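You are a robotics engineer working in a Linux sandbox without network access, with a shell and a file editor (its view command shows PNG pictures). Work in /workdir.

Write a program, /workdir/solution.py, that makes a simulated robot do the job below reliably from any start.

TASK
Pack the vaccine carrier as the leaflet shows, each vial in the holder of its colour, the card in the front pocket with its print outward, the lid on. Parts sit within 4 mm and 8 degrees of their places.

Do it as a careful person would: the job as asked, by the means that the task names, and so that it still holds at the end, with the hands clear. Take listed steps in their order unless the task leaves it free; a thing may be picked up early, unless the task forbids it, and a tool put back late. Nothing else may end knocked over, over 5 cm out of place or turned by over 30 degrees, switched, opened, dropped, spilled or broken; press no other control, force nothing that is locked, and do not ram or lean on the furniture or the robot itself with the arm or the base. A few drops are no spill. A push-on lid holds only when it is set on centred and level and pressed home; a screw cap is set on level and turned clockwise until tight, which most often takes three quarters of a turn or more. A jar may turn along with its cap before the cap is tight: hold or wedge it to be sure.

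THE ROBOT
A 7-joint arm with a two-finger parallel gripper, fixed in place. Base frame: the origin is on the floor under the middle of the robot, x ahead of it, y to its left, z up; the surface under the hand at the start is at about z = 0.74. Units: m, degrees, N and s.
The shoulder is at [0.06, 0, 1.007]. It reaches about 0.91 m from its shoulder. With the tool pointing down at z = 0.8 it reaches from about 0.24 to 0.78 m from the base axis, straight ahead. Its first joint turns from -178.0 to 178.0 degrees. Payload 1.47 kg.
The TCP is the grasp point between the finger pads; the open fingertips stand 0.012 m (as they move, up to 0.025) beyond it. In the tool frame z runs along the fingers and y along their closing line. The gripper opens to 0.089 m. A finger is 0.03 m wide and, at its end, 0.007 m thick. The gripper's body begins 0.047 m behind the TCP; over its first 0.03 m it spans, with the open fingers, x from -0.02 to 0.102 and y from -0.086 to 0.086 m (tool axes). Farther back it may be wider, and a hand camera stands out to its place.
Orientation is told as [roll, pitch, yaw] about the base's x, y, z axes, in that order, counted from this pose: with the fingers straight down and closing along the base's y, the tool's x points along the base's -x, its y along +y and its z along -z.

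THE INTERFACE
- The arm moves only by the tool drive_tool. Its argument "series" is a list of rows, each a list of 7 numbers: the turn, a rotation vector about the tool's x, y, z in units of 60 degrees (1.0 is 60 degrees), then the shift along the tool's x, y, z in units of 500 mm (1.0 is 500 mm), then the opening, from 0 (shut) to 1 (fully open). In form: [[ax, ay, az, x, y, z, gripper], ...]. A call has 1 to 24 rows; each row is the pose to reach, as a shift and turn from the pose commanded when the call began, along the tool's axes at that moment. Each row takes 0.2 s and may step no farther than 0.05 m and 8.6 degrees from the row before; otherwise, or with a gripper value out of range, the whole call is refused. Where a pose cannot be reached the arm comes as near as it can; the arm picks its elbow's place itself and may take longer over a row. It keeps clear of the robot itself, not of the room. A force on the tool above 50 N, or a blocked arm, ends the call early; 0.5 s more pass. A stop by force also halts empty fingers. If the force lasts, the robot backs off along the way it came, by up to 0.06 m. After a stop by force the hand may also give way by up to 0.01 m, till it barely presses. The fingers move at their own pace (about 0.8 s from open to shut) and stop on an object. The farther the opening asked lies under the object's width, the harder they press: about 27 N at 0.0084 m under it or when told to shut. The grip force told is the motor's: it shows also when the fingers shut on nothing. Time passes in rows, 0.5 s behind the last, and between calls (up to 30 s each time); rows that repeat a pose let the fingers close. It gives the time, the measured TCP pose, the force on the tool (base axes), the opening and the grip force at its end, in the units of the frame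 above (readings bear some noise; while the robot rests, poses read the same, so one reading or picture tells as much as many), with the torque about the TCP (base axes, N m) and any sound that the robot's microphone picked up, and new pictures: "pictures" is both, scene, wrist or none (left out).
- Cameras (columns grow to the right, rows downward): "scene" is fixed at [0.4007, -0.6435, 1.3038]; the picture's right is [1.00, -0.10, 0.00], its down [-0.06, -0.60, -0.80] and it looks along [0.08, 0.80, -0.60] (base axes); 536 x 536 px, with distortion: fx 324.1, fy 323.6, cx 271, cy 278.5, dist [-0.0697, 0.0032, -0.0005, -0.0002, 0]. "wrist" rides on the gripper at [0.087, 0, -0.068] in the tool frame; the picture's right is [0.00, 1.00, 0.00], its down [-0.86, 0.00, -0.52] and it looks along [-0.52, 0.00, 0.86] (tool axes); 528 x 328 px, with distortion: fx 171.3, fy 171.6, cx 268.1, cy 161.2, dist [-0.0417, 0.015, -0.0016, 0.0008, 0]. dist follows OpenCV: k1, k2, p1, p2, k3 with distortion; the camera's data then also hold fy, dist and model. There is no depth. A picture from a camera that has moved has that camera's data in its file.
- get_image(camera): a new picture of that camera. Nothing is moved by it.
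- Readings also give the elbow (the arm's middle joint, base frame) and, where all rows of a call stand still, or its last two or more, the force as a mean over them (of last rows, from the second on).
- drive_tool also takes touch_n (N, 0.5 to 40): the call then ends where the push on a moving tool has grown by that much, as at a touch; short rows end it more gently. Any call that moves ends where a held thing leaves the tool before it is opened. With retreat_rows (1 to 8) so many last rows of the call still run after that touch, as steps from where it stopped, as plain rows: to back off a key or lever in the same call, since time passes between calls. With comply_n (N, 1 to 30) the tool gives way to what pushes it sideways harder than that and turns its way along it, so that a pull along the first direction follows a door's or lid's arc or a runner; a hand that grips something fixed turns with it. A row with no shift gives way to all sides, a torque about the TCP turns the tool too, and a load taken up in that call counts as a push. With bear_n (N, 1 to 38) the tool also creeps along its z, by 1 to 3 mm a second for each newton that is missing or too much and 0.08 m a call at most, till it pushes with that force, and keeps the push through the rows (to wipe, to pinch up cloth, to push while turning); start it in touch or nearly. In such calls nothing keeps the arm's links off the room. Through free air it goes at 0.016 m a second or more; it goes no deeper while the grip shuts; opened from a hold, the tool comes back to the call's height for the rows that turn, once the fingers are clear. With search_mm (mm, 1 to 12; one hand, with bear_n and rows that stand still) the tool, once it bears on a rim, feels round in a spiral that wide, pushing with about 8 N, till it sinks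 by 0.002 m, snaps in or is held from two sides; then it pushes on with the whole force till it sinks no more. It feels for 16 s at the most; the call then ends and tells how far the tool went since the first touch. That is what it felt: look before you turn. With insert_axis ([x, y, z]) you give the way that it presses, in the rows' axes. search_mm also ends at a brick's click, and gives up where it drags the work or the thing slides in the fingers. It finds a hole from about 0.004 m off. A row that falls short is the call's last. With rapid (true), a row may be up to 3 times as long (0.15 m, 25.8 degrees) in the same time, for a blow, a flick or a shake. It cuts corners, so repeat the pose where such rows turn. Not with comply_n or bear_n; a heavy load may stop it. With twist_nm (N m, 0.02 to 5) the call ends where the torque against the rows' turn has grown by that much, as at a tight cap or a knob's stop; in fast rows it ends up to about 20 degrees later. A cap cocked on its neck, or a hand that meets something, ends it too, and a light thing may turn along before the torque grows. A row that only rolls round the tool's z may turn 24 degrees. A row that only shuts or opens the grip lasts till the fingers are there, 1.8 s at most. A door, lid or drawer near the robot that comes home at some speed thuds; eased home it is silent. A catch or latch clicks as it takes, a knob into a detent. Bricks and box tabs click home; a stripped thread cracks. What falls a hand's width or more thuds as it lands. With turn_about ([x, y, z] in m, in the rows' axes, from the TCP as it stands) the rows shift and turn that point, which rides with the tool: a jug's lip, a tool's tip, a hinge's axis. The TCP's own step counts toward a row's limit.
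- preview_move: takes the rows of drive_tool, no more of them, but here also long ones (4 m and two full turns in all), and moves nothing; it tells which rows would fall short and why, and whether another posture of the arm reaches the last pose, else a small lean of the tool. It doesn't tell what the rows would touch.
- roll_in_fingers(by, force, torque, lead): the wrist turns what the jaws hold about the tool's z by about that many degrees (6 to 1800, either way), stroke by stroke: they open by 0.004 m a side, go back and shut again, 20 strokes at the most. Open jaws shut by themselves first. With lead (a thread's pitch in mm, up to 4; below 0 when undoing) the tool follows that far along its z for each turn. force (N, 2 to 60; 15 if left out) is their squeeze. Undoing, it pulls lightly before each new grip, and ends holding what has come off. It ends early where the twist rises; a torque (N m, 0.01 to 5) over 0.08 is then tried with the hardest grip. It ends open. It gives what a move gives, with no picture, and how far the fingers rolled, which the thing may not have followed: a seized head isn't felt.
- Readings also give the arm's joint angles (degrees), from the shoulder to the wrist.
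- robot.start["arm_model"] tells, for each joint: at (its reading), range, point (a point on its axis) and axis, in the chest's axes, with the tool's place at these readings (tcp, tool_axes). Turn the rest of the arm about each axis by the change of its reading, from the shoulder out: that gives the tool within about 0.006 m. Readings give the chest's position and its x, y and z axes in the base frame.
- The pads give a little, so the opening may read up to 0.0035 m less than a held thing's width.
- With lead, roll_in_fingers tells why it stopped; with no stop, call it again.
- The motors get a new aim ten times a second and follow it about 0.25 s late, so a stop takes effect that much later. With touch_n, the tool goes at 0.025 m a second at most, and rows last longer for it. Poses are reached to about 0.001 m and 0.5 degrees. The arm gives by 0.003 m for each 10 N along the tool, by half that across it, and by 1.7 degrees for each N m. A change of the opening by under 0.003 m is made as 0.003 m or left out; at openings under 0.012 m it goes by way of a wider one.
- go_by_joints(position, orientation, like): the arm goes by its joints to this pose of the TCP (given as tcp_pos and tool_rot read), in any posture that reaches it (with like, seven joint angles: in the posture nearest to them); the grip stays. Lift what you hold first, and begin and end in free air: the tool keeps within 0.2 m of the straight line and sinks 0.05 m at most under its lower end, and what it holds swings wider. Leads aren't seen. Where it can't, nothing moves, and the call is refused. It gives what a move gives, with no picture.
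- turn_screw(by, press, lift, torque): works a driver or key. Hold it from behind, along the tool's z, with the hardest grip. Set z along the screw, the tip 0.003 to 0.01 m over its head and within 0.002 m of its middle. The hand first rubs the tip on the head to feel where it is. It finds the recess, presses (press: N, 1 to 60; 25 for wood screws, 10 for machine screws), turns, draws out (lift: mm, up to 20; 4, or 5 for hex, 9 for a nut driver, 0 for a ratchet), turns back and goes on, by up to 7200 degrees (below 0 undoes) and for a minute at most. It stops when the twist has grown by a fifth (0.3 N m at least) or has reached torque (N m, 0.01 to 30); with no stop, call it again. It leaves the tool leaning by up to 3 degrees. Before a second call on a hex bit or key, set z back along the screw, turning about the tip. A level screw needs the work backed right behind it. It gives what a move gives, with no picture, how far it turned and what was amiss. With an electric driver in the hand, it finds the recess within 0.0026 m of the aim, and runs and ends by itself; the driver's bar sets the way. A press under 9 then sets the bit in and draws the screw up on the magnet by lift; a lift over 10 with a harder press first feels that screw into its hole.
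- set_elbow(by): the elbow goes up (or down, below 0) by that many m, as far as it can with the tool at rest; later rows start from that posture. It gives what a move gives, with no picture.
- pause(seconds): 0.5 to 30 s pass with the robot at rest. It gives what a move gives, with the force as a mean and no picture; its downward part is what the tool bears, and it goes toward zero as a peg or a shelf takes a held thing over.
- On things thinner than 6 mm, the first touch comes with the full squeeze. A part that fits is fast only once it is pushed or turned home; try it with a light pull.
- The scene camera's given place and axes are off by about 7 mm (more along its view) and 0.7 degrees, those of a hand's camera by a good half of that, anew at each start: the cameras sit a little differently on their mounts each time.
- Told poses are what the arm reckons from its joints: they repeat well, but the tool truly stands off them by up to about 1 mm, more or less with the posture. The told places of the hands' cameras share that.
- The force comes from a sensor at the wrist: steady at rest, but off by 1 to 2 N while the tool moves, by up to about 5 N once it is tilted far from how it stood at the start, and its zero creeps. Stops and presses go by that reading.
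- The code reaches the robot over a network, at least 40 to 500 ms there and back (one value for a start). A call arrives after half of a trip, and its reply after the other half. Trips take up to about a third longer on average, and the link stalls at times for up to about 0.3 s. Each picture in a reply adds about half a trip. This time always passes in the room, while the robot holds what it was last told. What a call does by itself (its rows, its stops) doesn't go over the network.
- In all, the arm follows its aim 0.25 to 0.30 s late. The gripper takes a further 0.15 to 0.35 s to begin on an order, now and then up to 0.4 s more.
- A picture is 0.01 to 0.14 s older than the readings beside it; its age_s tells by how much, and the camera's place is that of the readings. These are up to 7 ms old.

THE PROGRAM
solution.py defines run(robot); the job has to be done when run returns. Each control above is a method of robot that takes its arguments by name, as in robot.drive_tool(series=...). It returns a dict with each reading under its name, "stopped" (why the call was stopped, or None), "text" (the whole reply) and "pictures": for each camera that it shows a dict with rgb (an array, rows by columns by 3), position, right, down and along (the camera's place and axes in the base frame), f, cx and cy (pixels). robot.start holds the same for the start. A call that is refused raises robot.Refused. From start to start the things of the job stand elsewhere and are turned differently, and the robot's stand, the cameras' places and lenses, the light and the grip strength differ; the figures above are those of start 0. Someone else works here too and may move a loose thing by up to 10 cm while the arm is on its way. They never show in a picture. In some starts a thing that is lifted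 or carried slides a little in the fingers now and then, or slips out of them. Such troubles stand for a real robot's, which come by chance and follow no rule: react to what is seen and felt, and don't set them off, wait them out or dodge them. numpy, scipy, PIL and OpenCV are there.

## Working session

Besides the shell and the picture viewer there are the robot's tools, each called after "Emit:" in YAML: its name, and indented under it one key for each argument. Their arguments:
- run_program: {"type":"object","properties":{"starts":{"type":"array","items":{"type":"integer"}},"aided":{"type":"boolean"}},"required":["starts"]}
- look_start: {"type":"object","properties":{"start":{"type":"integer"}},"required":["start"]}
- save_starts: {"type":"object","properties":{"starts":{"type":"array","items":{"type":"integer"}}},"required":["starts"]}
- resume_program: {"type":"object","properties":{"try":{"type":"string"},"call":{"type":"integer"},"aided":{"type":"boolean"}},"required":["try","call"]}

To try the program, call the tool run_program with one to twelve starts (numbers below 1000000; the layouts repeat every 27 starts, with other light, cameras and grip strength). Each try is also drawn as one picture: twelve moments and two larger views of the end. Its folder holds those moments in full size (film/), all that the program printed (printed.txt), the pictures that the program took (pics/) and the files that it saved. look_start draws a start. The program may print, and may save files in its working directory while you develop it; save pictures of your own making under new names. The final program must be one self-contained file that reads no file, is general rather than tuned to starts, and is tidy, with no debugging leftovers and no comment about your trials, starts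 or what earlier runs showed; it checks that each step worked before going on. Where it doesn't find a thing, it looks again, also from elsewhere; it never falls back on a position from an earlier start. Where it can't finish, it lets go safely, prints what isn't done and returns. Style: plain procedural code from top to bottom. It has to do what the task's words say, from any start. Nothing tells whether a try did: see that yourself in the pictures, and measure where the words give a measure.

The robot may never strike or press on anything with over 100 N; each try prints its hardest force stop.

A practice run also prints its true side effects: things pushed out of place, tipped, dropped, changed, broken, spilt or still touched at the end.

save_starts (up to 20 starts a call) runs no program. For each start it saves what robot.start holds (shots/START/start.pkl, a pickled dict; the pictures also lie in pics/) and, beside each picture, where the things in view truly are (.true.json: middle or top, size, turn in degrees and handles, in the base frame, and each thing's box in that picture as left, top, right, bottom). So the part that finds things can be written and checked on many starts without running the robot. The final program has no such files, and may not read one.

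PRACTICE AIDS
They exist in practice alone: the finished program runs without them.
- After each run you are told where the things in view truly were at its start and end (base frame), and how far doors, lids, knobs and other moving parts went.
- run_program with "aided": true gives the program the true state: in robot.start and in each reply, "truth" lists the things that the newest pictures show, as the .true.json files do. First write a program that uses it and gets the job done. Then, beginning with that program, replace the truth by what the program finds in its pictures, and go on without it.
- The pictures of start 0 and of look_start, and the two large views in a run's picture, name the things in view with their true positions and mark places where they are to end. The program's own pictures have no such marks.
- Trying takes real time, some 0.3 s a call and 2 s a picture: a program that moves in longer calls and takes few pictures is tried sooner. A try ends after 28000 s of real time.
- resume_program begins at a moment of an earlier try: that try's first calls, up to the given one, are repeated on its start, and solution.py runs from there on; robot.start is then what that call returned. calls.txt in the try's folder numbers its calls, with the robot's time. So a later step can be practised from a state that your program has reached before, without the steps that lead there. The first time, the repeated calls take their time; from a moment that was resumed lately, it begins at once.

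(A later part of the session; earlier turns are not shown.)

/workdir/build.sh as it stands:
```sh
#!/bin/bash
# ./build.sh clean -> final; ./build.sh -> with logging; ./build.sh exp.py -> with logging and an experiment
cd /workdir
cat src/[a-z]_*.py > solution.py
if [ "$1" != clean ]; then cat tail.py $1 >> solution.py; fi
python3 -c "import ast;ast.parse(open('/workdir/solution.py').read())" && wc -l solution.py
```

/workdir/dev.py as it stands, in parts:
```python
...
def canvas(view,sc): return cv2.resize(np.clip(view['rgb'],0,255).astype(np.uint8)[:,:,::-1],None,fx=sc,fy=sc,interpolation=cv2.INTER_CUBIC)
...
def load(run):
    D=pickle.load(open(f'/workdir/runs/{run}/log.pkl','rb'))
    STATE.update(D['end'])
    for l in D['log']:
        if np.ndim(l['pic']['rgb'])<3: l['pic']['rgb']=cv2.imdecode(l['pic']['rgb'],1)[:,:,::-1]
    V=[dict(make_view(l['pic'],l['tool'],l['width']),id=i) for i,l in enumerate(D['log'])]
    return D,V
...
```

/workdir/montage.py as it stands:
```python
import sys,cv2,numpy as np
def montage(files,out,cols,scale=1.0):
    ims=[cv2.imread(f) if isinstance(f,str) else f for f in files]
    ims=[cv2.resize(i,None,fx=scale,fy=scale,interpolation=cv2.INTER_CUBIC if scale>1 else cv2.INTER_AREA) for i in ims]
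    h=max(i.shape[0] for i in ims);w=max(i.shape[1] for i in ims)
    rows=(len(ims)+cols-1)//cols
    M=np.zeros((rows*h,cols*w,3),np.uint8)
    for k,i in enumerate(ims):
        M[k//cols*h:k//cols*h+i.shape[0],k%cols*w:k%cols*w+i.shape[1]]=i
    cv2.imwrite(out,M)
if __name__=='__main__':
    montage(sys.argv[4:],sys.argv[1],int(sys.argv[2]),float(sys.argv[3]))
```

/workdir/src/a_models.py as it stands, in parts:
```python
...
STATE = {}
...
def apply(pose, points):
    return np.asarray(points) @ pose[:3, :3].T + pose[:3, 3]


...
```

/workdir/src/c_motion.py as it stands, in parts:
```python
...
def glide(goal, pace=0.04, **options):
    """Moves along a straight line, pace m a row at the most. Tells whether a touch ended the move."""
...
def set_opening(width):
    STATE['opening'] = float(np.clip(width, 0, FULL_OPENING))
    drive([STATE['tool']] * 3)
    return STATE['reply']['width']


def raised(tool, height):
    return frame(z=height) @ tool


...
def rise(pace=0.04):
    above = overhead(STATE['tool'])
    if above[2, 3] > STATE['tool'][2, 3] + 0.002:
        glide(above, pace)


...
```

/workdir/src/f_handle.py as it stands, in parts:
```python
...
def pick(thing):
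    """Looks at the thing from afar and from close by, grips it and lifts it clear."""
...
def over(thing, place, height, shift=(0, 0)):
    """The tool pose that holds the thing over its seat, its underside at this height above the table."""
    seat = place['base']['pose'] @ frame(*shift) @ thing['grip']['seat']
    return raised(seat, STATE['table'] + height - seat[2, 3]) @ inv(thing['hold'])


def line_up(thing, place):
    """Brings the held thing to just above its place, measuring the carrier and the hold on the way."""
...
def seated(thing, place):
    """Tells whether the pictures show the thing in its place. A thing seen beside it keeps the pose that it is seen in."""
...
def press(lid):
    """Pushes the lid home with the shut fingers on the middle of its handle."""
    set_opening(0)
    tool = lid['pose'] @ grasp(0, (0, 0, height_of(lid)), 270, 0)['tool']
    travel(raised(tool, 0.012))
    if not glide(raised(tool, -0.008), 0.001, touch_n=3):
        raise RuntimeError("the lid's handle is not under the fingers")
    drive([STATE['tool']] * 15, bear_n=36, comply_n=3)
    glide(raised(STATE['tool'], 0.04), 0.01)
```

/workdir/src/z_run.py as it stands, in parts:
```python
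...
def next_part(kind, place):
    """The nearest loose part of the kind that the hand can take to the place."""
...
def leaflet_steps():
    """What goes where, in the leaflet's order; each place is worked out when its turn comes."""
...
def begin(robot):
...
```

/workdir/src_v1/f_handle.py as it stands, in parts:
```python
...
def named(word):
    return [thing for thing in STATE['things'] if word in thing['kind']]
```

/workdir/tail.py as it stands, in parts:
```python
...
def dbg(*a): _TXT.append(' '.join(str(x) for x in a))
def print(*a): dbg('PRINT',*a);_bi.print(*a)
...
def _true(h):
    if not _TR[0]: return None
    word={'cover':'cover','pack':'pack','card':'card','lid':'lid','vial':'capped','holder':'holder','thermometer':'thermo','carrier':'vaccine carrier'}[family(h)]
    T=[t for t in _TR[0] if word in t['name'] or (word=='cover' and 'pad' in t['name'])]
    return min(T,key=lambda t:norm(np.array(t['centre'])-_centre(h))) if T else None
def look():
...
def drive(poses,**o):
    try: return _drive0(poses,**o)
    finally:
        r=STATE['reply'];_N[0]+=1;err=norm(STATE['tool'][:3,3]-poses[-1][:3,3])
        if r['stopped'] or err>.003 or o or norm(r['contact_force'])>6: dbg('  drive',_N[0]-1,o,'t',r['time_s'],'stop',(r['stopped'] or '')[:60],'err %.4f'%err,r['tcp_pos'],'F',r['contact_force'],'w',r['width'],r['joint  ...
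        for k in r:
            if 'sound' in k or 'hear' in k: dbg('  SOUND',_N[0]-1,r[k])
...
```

```bash
cd /workdir && for r in 4 3; do echo == $r; sed -n '/PLAN cover/,/PRINT Setback/p' runs/014_start$r/dbg.txt | awk '/PRINT Setback/{n++} n<1' | grep -v -E "^LOOK|drive.*touch_n': 2" | cut -c1-200; done | grep -v "drive.*stop  err 0.000" | head -130
```

```text
== 4
PLAN cover effort 1.1 [0.569, -0.24, 0.787, 89.981, 10.0, 0.0] [0.575, 0.144, 0.883, 271.824, 10.0, 0.0]
  fit refit cover [10] (0.5698 -0.2441 0.7426 y0.0 t0.0) e0.96 c1.00 n80 d [0.4, 0.1, -1.1] [0.0, 0.0, 0.0]
  fit pick cover [11] (0.5696 -0.2440 0.7438 y0.1 t0.0) e0.86 c1.00 n72 d [-0.2, 0.0, 1.2] [0.0, 0.0, 0.0]
  fit refit cover [10, 11] (0.5697 -0.2441 0.7438 y0.0 t0.0) e0.95 c1.00 n152 d [-0.1, -0.0, 1.2] [0.0, 0.0, 0.0]
  drive 33 {'touch_n': 4} t 74.7 stop  err 0.0012 [0.5708, -0.2397, 0.7866] F [-0.2, 0.2, 0.0] w 0.032 
PICKED cover 0.0156 2.9 [0.1, -0.1, -0.2]
  TRUTH cover foam cover tool-frame diff [-0.1, 0.7, -0.6] tilt 0 w 0.0156
  fit track_carrier carrier [12] (0.5750 0.1482 0.7402 y1.8 t0.0) e1.00 c0.90 n92 d [-0.1, -0.1, -0.0] [0.0, 0.0, 0.0]
  fit <genexpr> cover [12] (0.5740 0.1488 0.9033 y-177.8 t1.3) e0.65 c1.00 n52 d [1.2, -0.7, 1.4] [1.0, -0.4, 0.0]
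LOWERED cover True (0, 0) depth 0.6 [-0.3, -0.3, -0.3] (0.0003 0.0006 0.0996 y179.9 t0.4)
  fit track_carrier carrier [13] (0.5751 0.1481 0.7402 y1.8 t0.0) e0.99 c1.00 n95 d [0.1, -0.1, -0.0] [0.0, 0.0, 0.0]
  fit seated cover [13] (0.5770 0.1479 0.8415 y1.9 t1.3) e0.71 c0.75 n70 d [1.9, -0.2, 2.3] [1.3, -0.3, 0.0]
SEATED cover True true-wanted [4.9, -1.3, -18.7] tilt 22
PLAN card effort 2.0 [0.415, -0.265, 0.865, 89.761, 0.0, 0.0] [0.448, 0.144, 0.916, 91.845, 0.0, 0.0]
  fit refit card [14] (0.4159 -0.2631 0.7433 y0.1 t0.0) e0.91 c0.88 n44 d [0.9, 1.5, 0.4] [0.0, 0.0, 0.3]
  fit pick card [15] (0.4158 -0.2622 0.7443 y0.1 t0.0) e0.91 c1.00 n44 d [-0.2, 0.8, 1.0] [0.0, 0.0, 0.1]
  fit refit card [14, 15] (0.4152 -0.2633 0.7454 y0.1 t0.0) e0.92 c1.00 n88 d [-0.7, -0.2, 2.1] [0.0, 0.0, 0.0]
PICKED card 0.0016 23.5 [-0.3, -0.1, -0.4]
  TRUTH card record card tool-frame diff [1.8, -0.7, 1.6] tilt 0 w 0.0016
  fit track_carrier carrier [16] (0.5750 0.1485 0.7401 y1.8 t0.0) e0.99 c1.00 n113 d [-0.1, 0.4, -0.0] [0.0, 0.0, -0.0]
  TRUTH card record card tool-frame diff [1.0, -0.6, 1.9] tilt 0 w 0.0016
WALL x -0.1306 aim -0.1305 [0.0, 0.0, -0.1] [0.01, -0.01, 0.01]
WALL x -0.1291 aim -0.1298 [0.1, 0.3, -0.2] [-0.04, 0.01, 0.0]
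WALL x -0.1299 aim -0.1290 [0.0, 0.1, 0.1] [-0.01, -0.02, 0.0]
WALL x -0.1284 aim -0.1283 [-0.2, 0.2, -0.4] [-0.02, -0.04, 0.01]
WALL x -0.1271 aim -0.1275 [0.1, -0.1, 0.1] [0.03, 0.01, 0.0]
WALL x -0.1270 aim -0.1268 [-0.4, -0.1, -0.3] [0.02, -0.07, 0.0]
WALL x -0.1254 aim -0.1260 [-0.4, -0.4, -0.3] [0.06, 0.0, 0.01]
WALL x -0.1260 aim -0.1253 [-0.1, -0.1, -0.5] [0.03, -0.02, 0.0]
WALL x -0.1241 aim -0.1245 [-1.1, -0.1, -0.5] [0.02, 0.01, 0.02]
WALL x -0.1243 aim -0.1237 [-0.9, -0.1, -0.3] [0.0, -0.03, 0.01]
WALL x -0.1232 aim -0.1230 [-1.7, -0.4, 0.0] [0.04, 0.01, 0.03]
PROBE aim -0.1255 x0 -0.1247 True (-0.1249 -0.0002 0.1116 y0.4 t0.1) [-0.4, -0.2, 0.1]
PROBE aim -0.1265 x0 -0.1264 True (-0.1273 -0.0002 0.1112 y0.1 t0.2) [-0.1, -0.1, 0.0]
PROBE aim -0.1270 x0 -0.1268 False (-0.1273 0.0003 0.1049 y0.1 t0.1) [-0.2, 0.1, -0.2]
PROBE aim -0.1275 x0 -0.1277 False (-0.1272 0.0005 0.1040 y0.1 t0.1) [-0.4, -0.4, -0.2]
PROBE aim -0.1280 x0 -0.1280 False (-0.1272 0.0004 0.1040 y0.1 t0.4) [-0.6, -0.3, -0.3]
PROBE aim -0.1285 x0 -0.1291 True (-0.1289 -0.0018 0.1111 y0.1 t0.5) [-0.2, 0.1, 0.1]
PROBE aim -0.1290 x0 -0.1283 False (-0.1285 -0.0000 0.1034 y0.1 t0.3) [-0.2, -0.2, 0.2]
PROBE aim -0.1295 x0 -0.1289 False (-0.1293 -0.0001 0.1048 y0.1 t0.1) [0.1, 0.1, -0.3]
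PROBE aim -0.1300 x0 -0.1304 False (-0.1293 0.0005 0.1042 y0.1 t0.3) [-0.3, 0.3, -0.4]
PROBE aim -0.1305 x0 -0.1297 True (-0.1309 -0.0003 0.1083 y0.1 t0.0) [0.0, 0.2, 0.0]
PROBE aim -0.1315 x0 -0.1317 True (-0.1317 0.0005 0.1115 y0.1 t0.2) [-0.6, -0.2, 0.2]
PROBE aim -0.1325 x0 -0.1312 True (-0.1327 -0.0005 0.1113 y0.1 t0.1) [-0.2, 0.2, 0.2]
  drive 117 {'touch_n': 4} t 264.2 stop stopped in row 15: the force on the tool changed by as much  err 0.0202 [0.4153, -0.2633, 0.8981] F [-0.3, 0.1, 1.1] w 0.0016 
PLAN lid effort 0.8 [0.61, 0.427, 0.811, 183.412, 10.0, 0.0] [0.575, 0.144, 0.949, 271.842, 10.0, 0.0]
  fit refit lid [18] (0.6143 0.4274 0.7398 y93.3 t0.0) e1.00 c1.00 n72 d [0.3, 0.0, -1.0] [0.0, 0.0, -0.1]
  fit pick lid [19] (0.6137 0.4275 0.7401 y93.4 t0.0) e1.00 c1.00 n77 d [0.1, 0.6, 0.4] [0.0, 0.0, 0.0]
  fit refit lid [18, 19] (0.6139 0.4274 0.7403 y93.4 t0.0) e1.00 c1.00 n149 d [0.0, 0.5, 0.5] [0.0, 0.0, 0.0]
PICKED lid 0.0179 28.1 [-0.7, -0.2, -3.0]
  TRUTH lid carrier lid tool-frame diff [-0.2, 0.9, -0.1] tilt 0 w 0.0179
  fit track_carrier carrier [20] (0.5750 0.1485 0.7401 y1.8 t0.0) e0.00 cnan n0 d [-0.0, -0.0, 0.0] [0.0, 0.0, 0.0]
  fit <genexpr> lid [20] (0.5749 0.1478 0.9017 y-178.5 t0.4) e0.98 c1.00 n45 d [0.1, 0.2, 0.2] [0.1, 0.1, 0.1]
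  drive 139 {'touch_n': 3.5} t 306.4 stop stopped in row 12: the force on the tool changed by as much  err 0.0048 [0.5748, 0.1445, 0.9491] F [-0.9, -0.3, -2.7] w 0.0179 
LOWERED lid True (0, 0) depth -0.2 [-0.9, -0.3, -2.7] (-0.0005 0.0004 0.1383 y-179.8 t0.2)
  fit track_carrier carrier [21] (0.5750 0.1485 0.7401 y1.8 t0.0) e0.00 cnan n0 d [-0.0, -0.0, 0.0] [0.0, 0.0, 0.0]
  fit seated lid [21] (0.5750 0.1487 0.8782 y2.0 t0.1) e0.99 c1.00 n76 d [0.0, 0.2, -0.5] [-0.0, -0.1, 0.1]
SEATED lid True true-wanted [1.0, 0.5, -0.1] tilt 0
  drive 147 {'touch_n': 3} t 319.8 stop stopped in row 15: the force on the tool changed by as much  err 0.0078 [0.5748, 0.1487, 0.9677] F [-0.3, -0.1, -0.1] w 0.0 
  drive 149 {} t 325.5 stop  err 0.0237 [0.571, 0.1458, 0.9843] F [-0.1, -0.2, -0.3] w 0.0 [-44.2, 28.7, 73.7, 98.7, -28.5, 74.7, -56.2]
== 3
PLAN cover effort 1.2 [0.686, -0.289, 0.786, 93.47, 10.0, 0.0] [0.698, 0.088, 0.882, 270.497, 10.0, 0.0]
  fit refit cover [10] (0.6860 -0.2942 0.7432 y3.7 t0.0) e0.95 c1.00 n80 d [-0.4, -0.4, 0.7] [0.0, 0.0, 0.2]
  fit pick cover [11] (0.6859 -0.2944 0.7441 y4.0 t0.0) e0.89 c1.00 n70 d [-0.1, -0.2, 0.9] [0.0, 0.0, 0.3]
  fit refit cover [10, 11] (0.6860 -0.2942 0.7441 y3.7 t0.0) e0.92 c1.00 n150 d [-0.0, -0.0, 0.9] [0.0, 0.0, 0.0]
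  drive 32 {'touch_n': 4} t 80.2 stop  err 0.0010 [0.6864, -0.2901, 0.788] F [0.0, -0.2, 0.0] w 0.0315 
PICKED cover 0.0147 2.6 [0.4, 0.0, -0.4]
  fit track_carrier carrier [12] (0.6978 0.0930 0.7396 y0.5 t0.0) e1.00 c1.00 n94 d [0.0, 0.4, 0.0] [0.0, 0.0, 0.0]
  fit <genexpr> cover [12] (0.6970 0.0931 0.9024 y-179.5 t2.0) e0.47 c1.00 n51 d [1.4, -1.0, 1.7] [1.7, -1.0, -0.2]
LOWERED cover True (0, 0) depth 0.4 [-0.2, -0.1, 0.6] (0.0002 -0.0001 0.0994 y-179.9 t0.0)
  fit track_carrier carrier [13] (0.6977 0.0928 0.7396 y0.6 t0.0) e1.00 c1.00 n94 d [-0.1, -0.2, -0.0] [0.0, 0.0, 0.1]
  fit seated cover [13] (0.6975 0.0934 0.8354 y0.6 t4.4) e0.93 c1.00 n72 d [-0.2, 0.6, -3.2] [4.3, 0.2, 0.0]
SEATED cover True 
PLAN card effort 1.9 [0.568, -0.323, 0.864, 89.884, 0.0, 0.0] [0.57, 0.091, 0.915, 90.594, 0.0, 0.0]
  fit refit card [14] (0.5683 -0.3217 0.7422 y0.4 t0.0) e0.91 c0.75 n44 d [0.5, 1.0, 0.6] [0.0, 0.0, 0.5]
  fit pick card [15] (0.5680 -0.3204 0.7435 y0.6 t0.0) e0.91 c1.00 n44 d [-0.3, 1.3, 1.3] [0.0, 0.0, 0.2]
  fit refit card [14, 15] (0.5671 -0.3219 0.7452 y0.3 t0.0) e0.89 c0.88 n88 d [-1.1, -0.2, 3.0] [0.0, 0.0, -0.1]
PICKED card 0.0018 23.5 [0.0, 0.2, 0.2]
  fit track_carrier carrier [16] (0.6975 0.0925 0.7396 y0.4 t0.0) e1.00 c1.00 n114 d [-0.3, -0.3, 0.0] [0.0, 0.0, -0.1]
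WALL x -0.1314 aim -0.1305 [-0.3, 0.2, -0.1] [-0.03, -0.04, 0.02]
WALL x -0.1288 aim -0.1298 [-0.3, 0.1, 0.1] [-0.03, -0.04, 0.01]
WALL x -0.1288 aim -0.1290 [-0.5, 0.3, -0.1] [-0.06, -0.08, 0.01]
WALL x -0.1288 aim -0.1283 [-0.2, 0.4, 0.1] [-0.07, -0.04, 0.01]
WALL x -0.1275 aim -0.1275 [-0.2, 0.1, 0.2] [-0.02, -0.04, 0.01]
WALL x -0.1261 aim -0.1268 [-0.3, 0.2, -0.1] [-0.03, -0.05, 0.02]
WALL x -0.1268 aim -0.1260 [0.1, 0.5, 0.1] [-0.08, 0.01, 0.01]
WALL x -0.1250 aim -0.1253 [-0.3, 0.5, -0.3] [-0.07, 0.06, 0.03]
WALL x -0.1247 aim -0.1245 [-0.4, 0.6, 0.0] [-0.03, 0.08, 0.04]
WALL x -0.1244 aim -0.1237 [-0.9, 0.5, -0.2] [-0.05, 0.04, 0.03]
WALL x -0.1232 aim -0.1230 [-1.4, 0.0, -0.1] [-0.12, 0.09, 0.05]
PROBE aim -0.1255 x0 -0.1241 True (-0.1253 0.0002 0.1118 y-0.1 t0.1) [-0.2, 0.4, 0.5]
PROBE aim -0.1265 x0 -0.1257 False (-0.1275 0.0000 0.1038 y-0.1 t0.3) [0.1, 0.4, 0.0]
PROBE aim -0.1270 x0 -0.1274 False (-0.1271 0.0005 0.1048 y-0.1 t0.1) [-0.4, 0.5, -0.1]
PROBE aim -0.1275 x0 -0.1274 False (-0.1283 -0.0000 0.1043 y-0.1 t0.1) [0.0, 0.3, 0.1]
PROBE aim -0.1280 x0 -0.1273 False (-0.1285 -0.0002 0.1049 y0.3 t0.3) [0.4, 0.3, -0.1]
PROBE aim -0.1285 x0 -0.1279 False (-0.1281 -0.0003 0.1047 y0.3 t0.2) [0.0, 0.6, -0.1]
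PROBE aim -0.1290 x0 -0.1291 False (-0.1285 -0.0001 0.1042 y-0.1 t0.2) [0.2, 0.3, -0.1]
PROBE aim -0.1295 x0 -0.1295 False (-0.1292 0.0004 0.1047 y-0.1 t0.3) [0.6, 0.7, -0.1]
PROBE aim -0.1300 x0 -0.1295 False (-0.1296 -0.0009 0.1041 y-0.1 t0.4) [0.8, 0.7, -0.4]
PROBE aim -0.1305 x0 -0.1307 False (-0.1299 0.0010 0.1039 y-0.1 t0.3) [0.8, 0.5, -0.3]
PROBE aim -0.1315 x0 -0.1317 True (-0.1311 0.0005 0.1107 y-0.1 t0.3) [0.2, 0.6, 0.4]
PROBE aim -0.1325 x0 -0.1330 True (-0.1330 0.0001 0.1109 y-0.1 t0.3) [0.2, 0.5, 0.6]
  drive 117 {'touch_n': 3} t 294.5 stop stopped in row 8: the force on the tool changed by as much a err 0.0134 [0.5676, -0.3218, 0.8731] F [0.2, 0.4, 0.6] w 0.0018 
PLAN lid effort 8.3 [0.765, 0.377, 0.807, 269.927, 30.0, 15.0] [0.691, 0.08, 0.945, 270.446, 30.0, 15.0]
  fit refit lid [18] (0.7713 0.3901 0.7392 y-0.2 t0.0) e1.00 c1.00 n77 d [0.3, 0.6, -0.8] [0.0, 0.0, -0.1]
  fit pick lid [19] (0.7709 0.3898 0.7396 y-0.2 t0.0) e0.97 c1.00 n71 d [-0.4, -0.4, 0.4] [0.0, 0.0, 0.0]
  fit refit lid [18, 19] (0.7712 0.3898 0.7398 y-0.2 t0.0) e0.92 c1.00 n148 d [-0.2, -0.3, 0.6] [0.0, 0.0, 0.0]
  fit <genexpr> lid [20] (0.7715 0.3899 0.9088 y1.1 t1.2) e0.37 c1.00 n57 d [0.8, -0.6, -2.1] [-0.7, -0.7, 1.5]
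  fit <genexpr> lid [20] (0.7750 0.3892 0.9099 y-1.4 t4.6) e0.35 c1.00 n60 d [-0.2, -1.1, -1.4] [-0.6, 0.1, 1.4]
  fit <genexpr> lid [20] (0.7779 0.3873 0.9146 y-5.0 t9.7) e0.40 c1.00 n63 d [-0.9, -2.7, 2.8] [-1.7, -0.7, 0.4]
  fit <genexpr> lid [20] (0.7821 0.3890 0.9109 y-7.9 t13.7) e0.86 c0.86 n56 d [-2.1, -0.5, -1.8] [-0.7, -0.5, 0.0]
PICKED lid 0.0178 27.8 [-0.5, 0.0, -2.6]
  fit track_carrier carrier [21] (0.6975 0.0925 0.7396 y0.4 t0.0) e0.00 cnan n0 d [-0.0, 0.0, 0.0] [0.0, 0.0, -0.0]
  fit <genexpr> lid [21] (0.6969 0.0923 0.9015 y0.4 t0.2) e0.96 c0.86 n56 d [0.2, 0.1, 0.3] [0.2, -0.2, -0.2]
  drive 144 {'touch_n': 3.5} t 350.2 stop stopped in row 13: the force on the tool changed by as much  err 0.0044 [0.6974, 0.0795, 0.948] F [0.2, 0.3, -1.4] w 0.0178 
LOWERED lid True (0, 0) depth -0.6 [0.2, 0.3, -1.4] (0.0003 0.0005 0.1379 y-0.3 t0.1)
  fit track_carrier carrier [22] (0.6975 0.0925 0.7396 y0.4 t0.0) e0.00 cnan n0 d [-0.0, 0.0, 0.0] [0.0, 0.0, -0.0]
  fit seated lid [22] (0.6977 0.0929 0.8776 y0.1 t0.2) e0.99 c1.00 n74 d [0.3, 0.5, -0.5] [-0.2, -0.1, -0.3]
SEATED lid True 
  drive 152 {'touch_n': 3} t 365.7 stop stopped in row 15: the force on the tool changed by as much  err 0.0089 [0.6973, 0.0924, 0.9683] F [0.4, 0.4, -0.1] w 0.0 
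  drive 154 {} t 371.8 stop  err 0.0291 [0.6945, 0.0913, 0.979] F [0.3, 0.5, -0.2] w 0.0 [-19.6, 45.9, 51.1, 62.1, -34.2, 86.5, -66.4]
```

```bash
cd /workdir && grep -h "bear_n" runs/014_start*/dbg.txt | cut -c1-200 | sed -n '1,2p;8,9p'; python3 - <<'E'
from dev import *
D,V=load('014_start4')
T=[inv(v['tool'])@v['told'] for v in V];T0=T[0]
d=np.array([[*(t[:3,3]-T0[:3,3])*1000,*Rotation.from_matrix(t[:3,:3]@T0[:3,:3].T).as_rotvec(degrees=True)] for t in T])
print('told-vs-tool sd',d.std(0).round(3))
print([t for t in D['log'][13]['truth'] if 'cover' in t['name']],[t for t in D['log'][14]['truth'] if 'cover' in t['name']],[t for t in D['log'][16]['truth'] if 'cover' in t['name']],[t for t in D['log'][17]['truth'] if 'cover' in t['name']],[t for t in D['log'][10]['truth'] if 'cover' in t['name'] or 'card' in t['name']])
n=len(V);ims=[canvas(V[i],1.5) for i in (13,16,n-2,n-1)];montage(ims,'v/a.png',2)
E
```

```text
  drive 153 {'bear_n': 36, 'comply_n': 3} t 369.6 stop  err 0.0006 [0.697, 0.0928, 0.968] F [-1.1, -1.1, 35.7] w 0.0 
  drive 184 {'bear_n': 36, 'comply_n': 3} t 430.3 stop  err 0.0002 [0.6974, 0.0924, 0.9682] F [-0.7, 0.3, 36.6] w 0.0 
  drive 148 {'bear_n': 36, 'comply_n': 3} t 323.4 stop  err 0.0007 [0.5753, 0.149, 0.9674] F [-1.3, -0.6, 35.8] w 0.0 
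  drive 179 {'bear_n': 36, 'comply_n': 3} t 378.4 stop  err 0.0009 [0.576, 0.1491, 0.9677] F [-2.2, -0.3, 36.0] w 0.0 
told-vs-tool sd [0.156 0.14  0.147 0.053 0.036 0.035]
[{'name': 'foam cover', 'centre': [0.58, 0.147, 0.836], 'size': [0.134, 0.134, 0.032], 'yaw': 92.0, 'tilt': 22, 'foot_top_z': [0.796, 0.875]}] [{'name': 'foam cover', 'centre': [0.58, 0.147, 0.836], 'size': [0.134, 0.134, 0.032], 'yaw': 92.0, 'tilt': 22, 'foot_top_z': [0.796, 0.875]}] [{'name': 'foam cover', 'centre': [0.58, 0.147, 0.836], 'size': [0.134, 0.134, 0.032], 'yaw': 92.0, 'tilt': 22, 'foot_top_z': [0.796, 0.875]}] [{'name': 'foam cover', 'centre': [0.58, 0.147, 0.836], 'size': [0.134, 0.134, 0.032], 'yaw': 92.0, 'tilt': 22, 'foot_top_z': [0.796, 0.875]}] [{'name': 'foam cover', 'centre': [0.57, -0.245, 0.76], 'size': [0.134, 0.134, 0.032], 'yaw': -90.0, 'tilt': 0, 'foot_top_z': [0.744, 0.776]}, {'name': 'record card', 'centre': [0.415, -0.265, 0.799], 'size': [0.055, 0.002, 0.11], 'yaw': -90.0, 'tilt': 0, 'foot_top_z': [0.744, 0.854]}]
```

View /workdir/v/a.png

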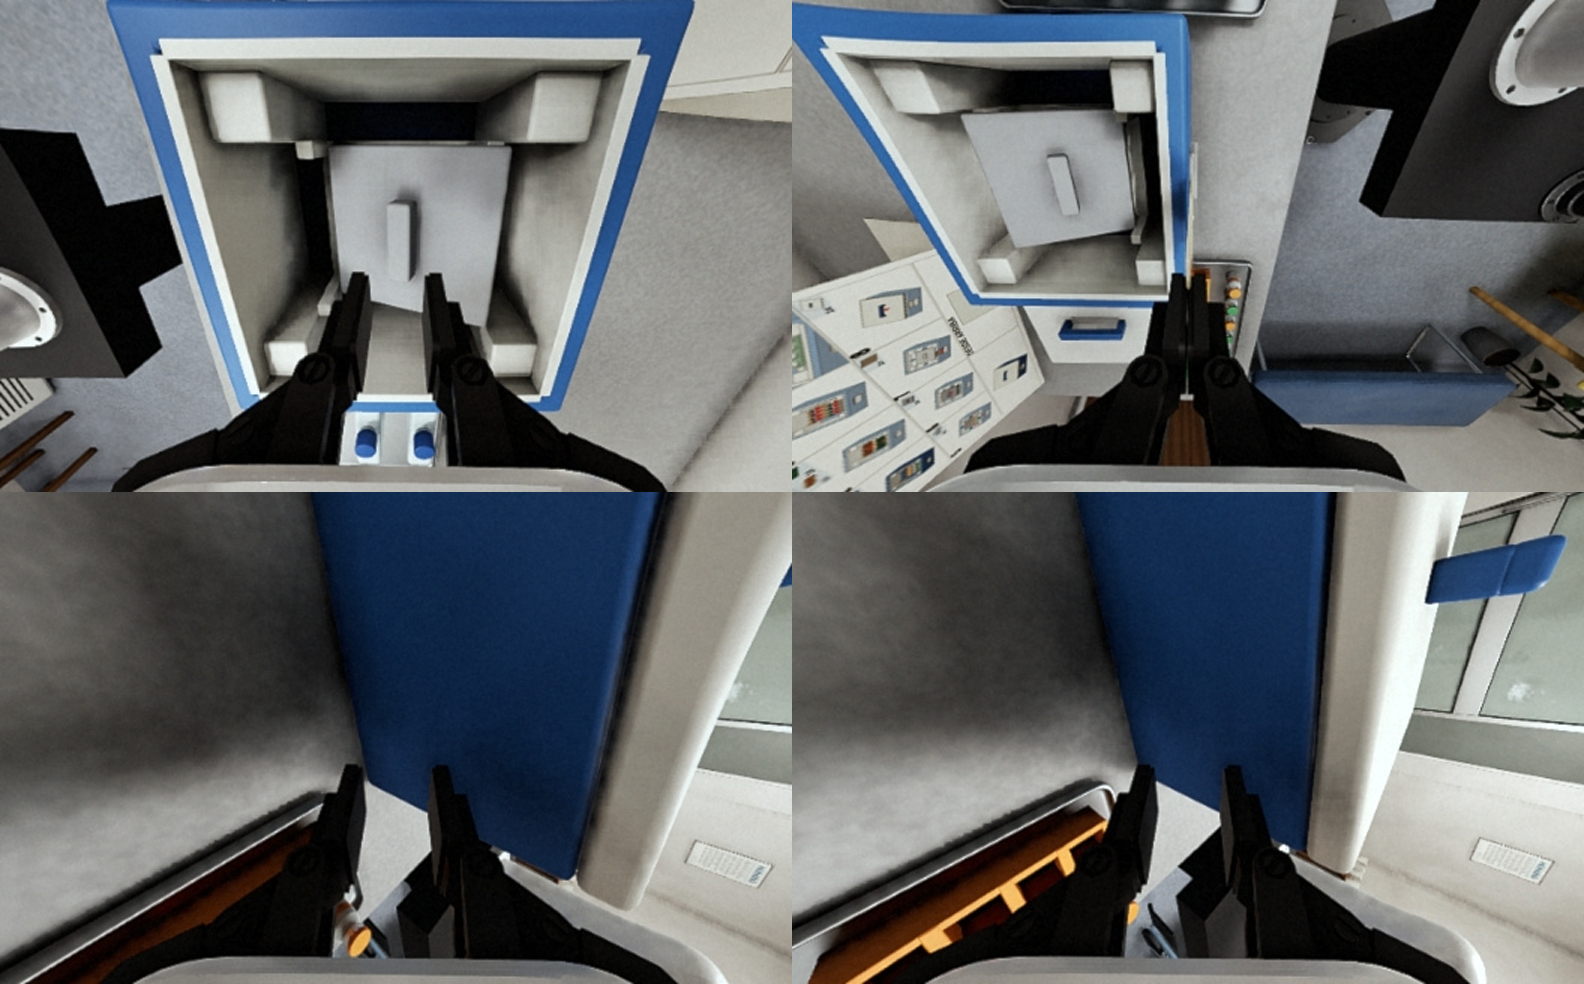

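```bash
cd /workdir && python3 - <<'E'
p='/workdir/src/f_handle.py';s=open(p).read()
s=s.replace("""    glide(raised(STATE['tool'], 0.04), 0.01)

""","""    drive([raised(STATE['tool'], 0.005 * row) for row in range(1, 11)])

""")
open(p,'w').write(s)
E
cat > exp2.py <<'E'
def experiment(robot):
    begin(robot);c=STATE['carrier']
    steps={k:p for k,p in leaflet_steps()};place=steps['cover']
    def tr(tag):
        look();q=_true(named('cover'))
        dbg('COVER',tag,q and (np.round(apply(inv(c['pose']),q['centre'])*1000,1).tolist(),q['tilt'],q['yaw'],q['foot_top_z'],q['size']),'w',STATE['reply']['width'],STATE['reply']['gripper_force'],STATE['reply']['contact_force'],'tool',np.round(apply(inv(c['pose']),STATE['tool'][:3,3])*1000,1).tolist())
        return q
    for h in .1035,.1015,.0995:
        t=next_part('cover',place);pick(t);line_up(t,place);tr('hover')
        glide(over(t,place,.108),.003);tr('108')
        glide(over(t,place,h),.001);tr('%.4f'%h)
        STATE['held']=None
        set_opening(.018);tr('open18')
        set_opening(.024);tr('open24')
        glide(raised(STATE['tool'],.006),.002);tr('up6')
        glide(raised(STATE['tool'],.02),.01);q=tr('up26')
        rise();t['pose']=c['pose']@place['pose'];seated(t,place)
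        if q and q['tilt']>5: break
E
./build.sh exp2.py
```

```text
1195 solution.py
```

Emit:
run_program:
  starts: [4]
  aided: true

```text
start 4: the program ran to its end; ended at 182 s after 116 calls; force stops 0; side effects: none; picture: runs/015_start4/film.png
truly, at the start (base frame, m): vaccine carrier middle [0.572, 0.148, 0.814], turned -88.0 degrees; coolant pack middle [0.422, -0.085, 0.799], turned -90.0 degrees; coolant pack middle [0.484, -0.085, 0.799], turned -90.0 degrees; coolant pack middle [0.546, -0.085, 0.799], turned -90.0 degrees; coolant pack middle [0.608, -0.085, 0.799], turned -90.0 degrees; green vial holder middle [0.432, 0.538, 0.758], turned -90.0 degrees; green-capped vial middle [0.377, 0.59, 0.767], turned -120.0 degrees; green-capped vial middle [0.377, 0.479, 0.767], turned -95.0 degrees; green-capped vial middle [0.377, 0.442, 0.767], turned -70.0 degrees; green-capped vial middle [0.377, 0.368, 0.767], turned -45.0 degrees; orange vial holder middle [0.432, 0.382, 0.758], turned -90.0 degrees; orange-capped vial middle [0.377, 0.553, 0.767], turned -120.0 degrees; orange-capped vial middle [0.377, 0.516, 0.767], turned -95.0 degrees; orange-capped vial middle [0.377, 0.405, 0.767], turned -70.0 degrees; orange-capped vial middle [0.377, 0.331, 0.767], turned -45.0 degrees; carrier thermometer middle [0.463, -0.205, 0.769], turned -90.0 degrees
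truly, at the end (base frame, m): vaccine carrier middle [0.571, 0.148, 0.814], turned -88.0 degrees; coolant pack middle [0.422, -0.085, 0.799], turned -90.0 degrees; coolant pack middle [0.484, -0.085, 0.799], turned -90.0 degrees; coolant pack middle [0.546, -0.085, 0.799], turned -90.0 degrees; coolant pack middle [0.608, -0.085, 0.799], turned -90.0 degrees; green vial holder middle [0.432, 0.538, 0.758], turned -90.0 degrees; green-capped vial middle [0.377, 0.442, 0.767], turned -70.0 degrees; green-capped vial middle [0.377, 0.368, 0.767], turned -45.0 degrees; orange vial holder middle [0.432, 0.382, 0.758], turned -90.0 degrees; orange-capped vial middle [0.377, 0.405, 0.767], turned -70.0 degrees; orange-capped vial middle [0.377, 0.331, 0.767], turned -45.0 degrees; carrier thermometer middle [0.463, -0.205, 0.769], turned -90.0 degrees; foam cover middle [0.579, 0.149, 0.836], turned 92.0 degrees; record card middle [0.415, -0.265, 0.799], turned -90.0 degrees; carrier lid middle [0.615, 0.427, 0.773], turned -177.0 degrees; coolant tray middle [0.515, -0.165, 0.757], turned -90.0 degrees
END cpu 6 time 181.7 calls 117 pics 43
```

```bash
cd /workdir && grep -E "^COVER|PICKED|SEATED|fit seated|genexpr" runs/015_start4/dbg.txt | cut -c1-200 | sed 's/, \[0.134, 0.134, 0.032\]//'
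```

```text
PICKED cover 0.0156 3.0 [0.2, -0.3, -0.1]
  fit <genexpr> cover [12] (0.5731 0.1483 0.9022 y-178.4 t1.5) e0.63 c1.00 n52 d [1.5, -0.4, 1.1] [1.2, -0.8, -0.1]
COVER hover ([0.0, -0.2, 162.8], 0, 92.0, [0.886, 0.919]) w 0.0156 3.2 [-0.4, 0.2, -0.8] tool [-0.1, -4.3, 189.6]
COVER 108 ([0.0, -0.2, 123.8], 0, 92.0, [0.848, 0.881]) w 0.0156 2.6 [-0.4, -0.1, -0.4] tool [-0.3, -4.0, 151.4]
COVER 0.1035 ([1.0, -0.2, 119.8], 0, 92.0, [0.844, 0.877]) w 0.0156 2.9 [-0.8, 0.2, -0.7] tool [0.1, -4.4, 147.4]
COVER open18 ([1.0, -0.2, 115.8], 0, 92.0, [0.84, 0.872]) w 0.0179 0.0 [-0.8, 0.1, -0.5] tool [0.1, -4.4, 147.6]
COVER open24 ([1.0, -0.2, 115.8], 0, 92.0, [0.84, 0.872]) w 0.0239 0.1 [-0.7, 0.2, -0.4] tool [0.1, -4.4, 147.6]
COVER up6 ([1.0, -0.2, 115.8], 0, 92.0, [0.84, 0.872]) w 0.0239 0.1 [-0.4, -0.1, -0.4] tool [-0.4, -4.6, 152.9]
COVER up26 ([1.0, -0.2, 115.8], 0, 92.0, [0.84, 0.872]) w 0.0239 0.1 [-0.4, -0.1, -0.9] tool [-0.4, -4.6, 173.6]
  fit seated cover [20] (0.5749 0.1484 0.8400 y1.4 t0.1) e0.92 c1.00 n72 d [-0.2, 0.0, 0.8] [-0.1, 0.0, -0.3]
SEATED cover True true-wanted [0.9, -0.4, 1.3] tilt 0
PICKED cover 0.0156 2.8 [-0.7, 0.1, -0.7]
  fit <genexpr> cover [23] (0.5735 0.1485 0.9031 y1.6 t1.2) e0.63 c1.00 n52 d [-1.0, 0.2, 1.1] [-1.2, 0.4, 0.1]
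COVER hover ([0.0, -0.2, 161.8], 0, 92.0, [0.886, 0.918]) w 0.0156 2.9 [-0.5, 0.1, -0.4] tool [-0.3, -4.3, 189.2]
COVER 108 ([0.0, -0.2, 124.8], 0, 92.0, [0.849, 0.881]) w 0.0156 3.7 [-0.5, 0.3, -0.3] tool [-0.4, -4.4, 152.0]
COVER 0.1015 ([0.0, -0.2, 117.8], 0, 91.0, [0.842, 0.874]) w 0.0156 3.4 [-0.4, 0.1, -0.4] tool [-0.3, -4.5, 145.1]
COVER open18 ([0.0, -0.2, 115.8], 0, 91.0, [0.84, 0.872]) w 0.0179 0.0 [-0.5, 0.0, -0.3] tool [-0.2, -4.5, 145.2]
COVER open24 ([0.0, -0.2, 115.8], 0, 91.0, [0.84, 0.872]) w 0.0239 0.0 [-0.3, -0.1, -0.4] tool [-0.3, -3.4, 145.2]
COVER up6 ([0.0, -0.2, 115.8], 0, 91.0, [0.84, 0.872]) w 0.0239 0.0 [-0.5, -0.1, -0.2] tool [-0.2, -4.6, 151.0]
COVER up26 ([0.0, -0.2, 115.8], 0, 91.0, [0.84, 0.872]) w 0.0239 0.2 [-0.3, 0.2, -0.2] tool [-0.0, -4.2, 170.6]
  fit seated cover [31] (0.5747 0.1482 0.8404 y1.3 t0.3) e0.92 c1.00 n72 d [-0.6, 0.1, 1.2] [-0.3, 0.1, -0.4]
SEATED cover True true-wanted [-0.2, -0.1, 1.3] tilt 0
PICKED cover 0.0156 2.7 [-0.4, -0.1, -1.0]
  fit <genexpr> cover [34] (0.5738 0.1479 0.9027 y2.0 t1.5) e0.61 c1.00 n51 d [-1.6, -0.2, 0.8] [-1.2, 0.9, 0.1]
COVER hover ([-0.1, -1.1, 161.8], 0, 91.0, [0.886, 0.918]) w 0.0156 3.2 [-0.3, -0.2, -0.4] tool [-0.2, -4.7, 189.2]
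COVER 108 ([-0.1, -1.1, 123.8], 0, 92.0, [0.848, 0.88]) w 0.0156 2.9 [-0.2, 0.3, -0.5] tool [-0.5, -4.7, 151.3]
COVER 0.0995 ([1.0, -0.1, 114.8], 0, 92.0, [0.839, 0.871]) w 0.0156 2.9 [-0.7, 0.1, -0.4] tool [0.1, -4.1, 142.0]
COVER open18 ([3.0, 0.8, 94.8], 22, 92.0, [0.796, 0.875]) w 0.0179 0.0 [-0.5, 0.1, -0.3] tool [0.1, -4.1, 142.1]
COVER open24 ([4.0, 0.8, 95.8], 22, 92.0, [0.796, 0.875]) w 0.0239 0.1 [-0.5, 0.1, -0.2] tool [0.1, -4.1, 142.1]
COVER up6 ([4.0, 0.8, 95.8], 22, 92.0, [0.796, 0.875]) w 0.0239 0.0 [-0.7, 0.0, -0.5] tool [0.2, -4.4, 148.1]
COVER up26 ([4.0, 0.8, 95.8], 22, 92.0, [0.796, 0.875]) w 0.0239 0.0 [-0.6, 0.2, -0.3] tool [0.2, -4.3, 168.4]
  fit seated cover [42] (0.5760 0.1491 0.8413 y1.8 t0.7) e0.71 c0.75 n72 d [1.7, 0.9, 2.2] [-0.0, -0.7, 0.1]
SEATED cover True true-wanted [4.7, 0.7, -18.7] tilt 22
```

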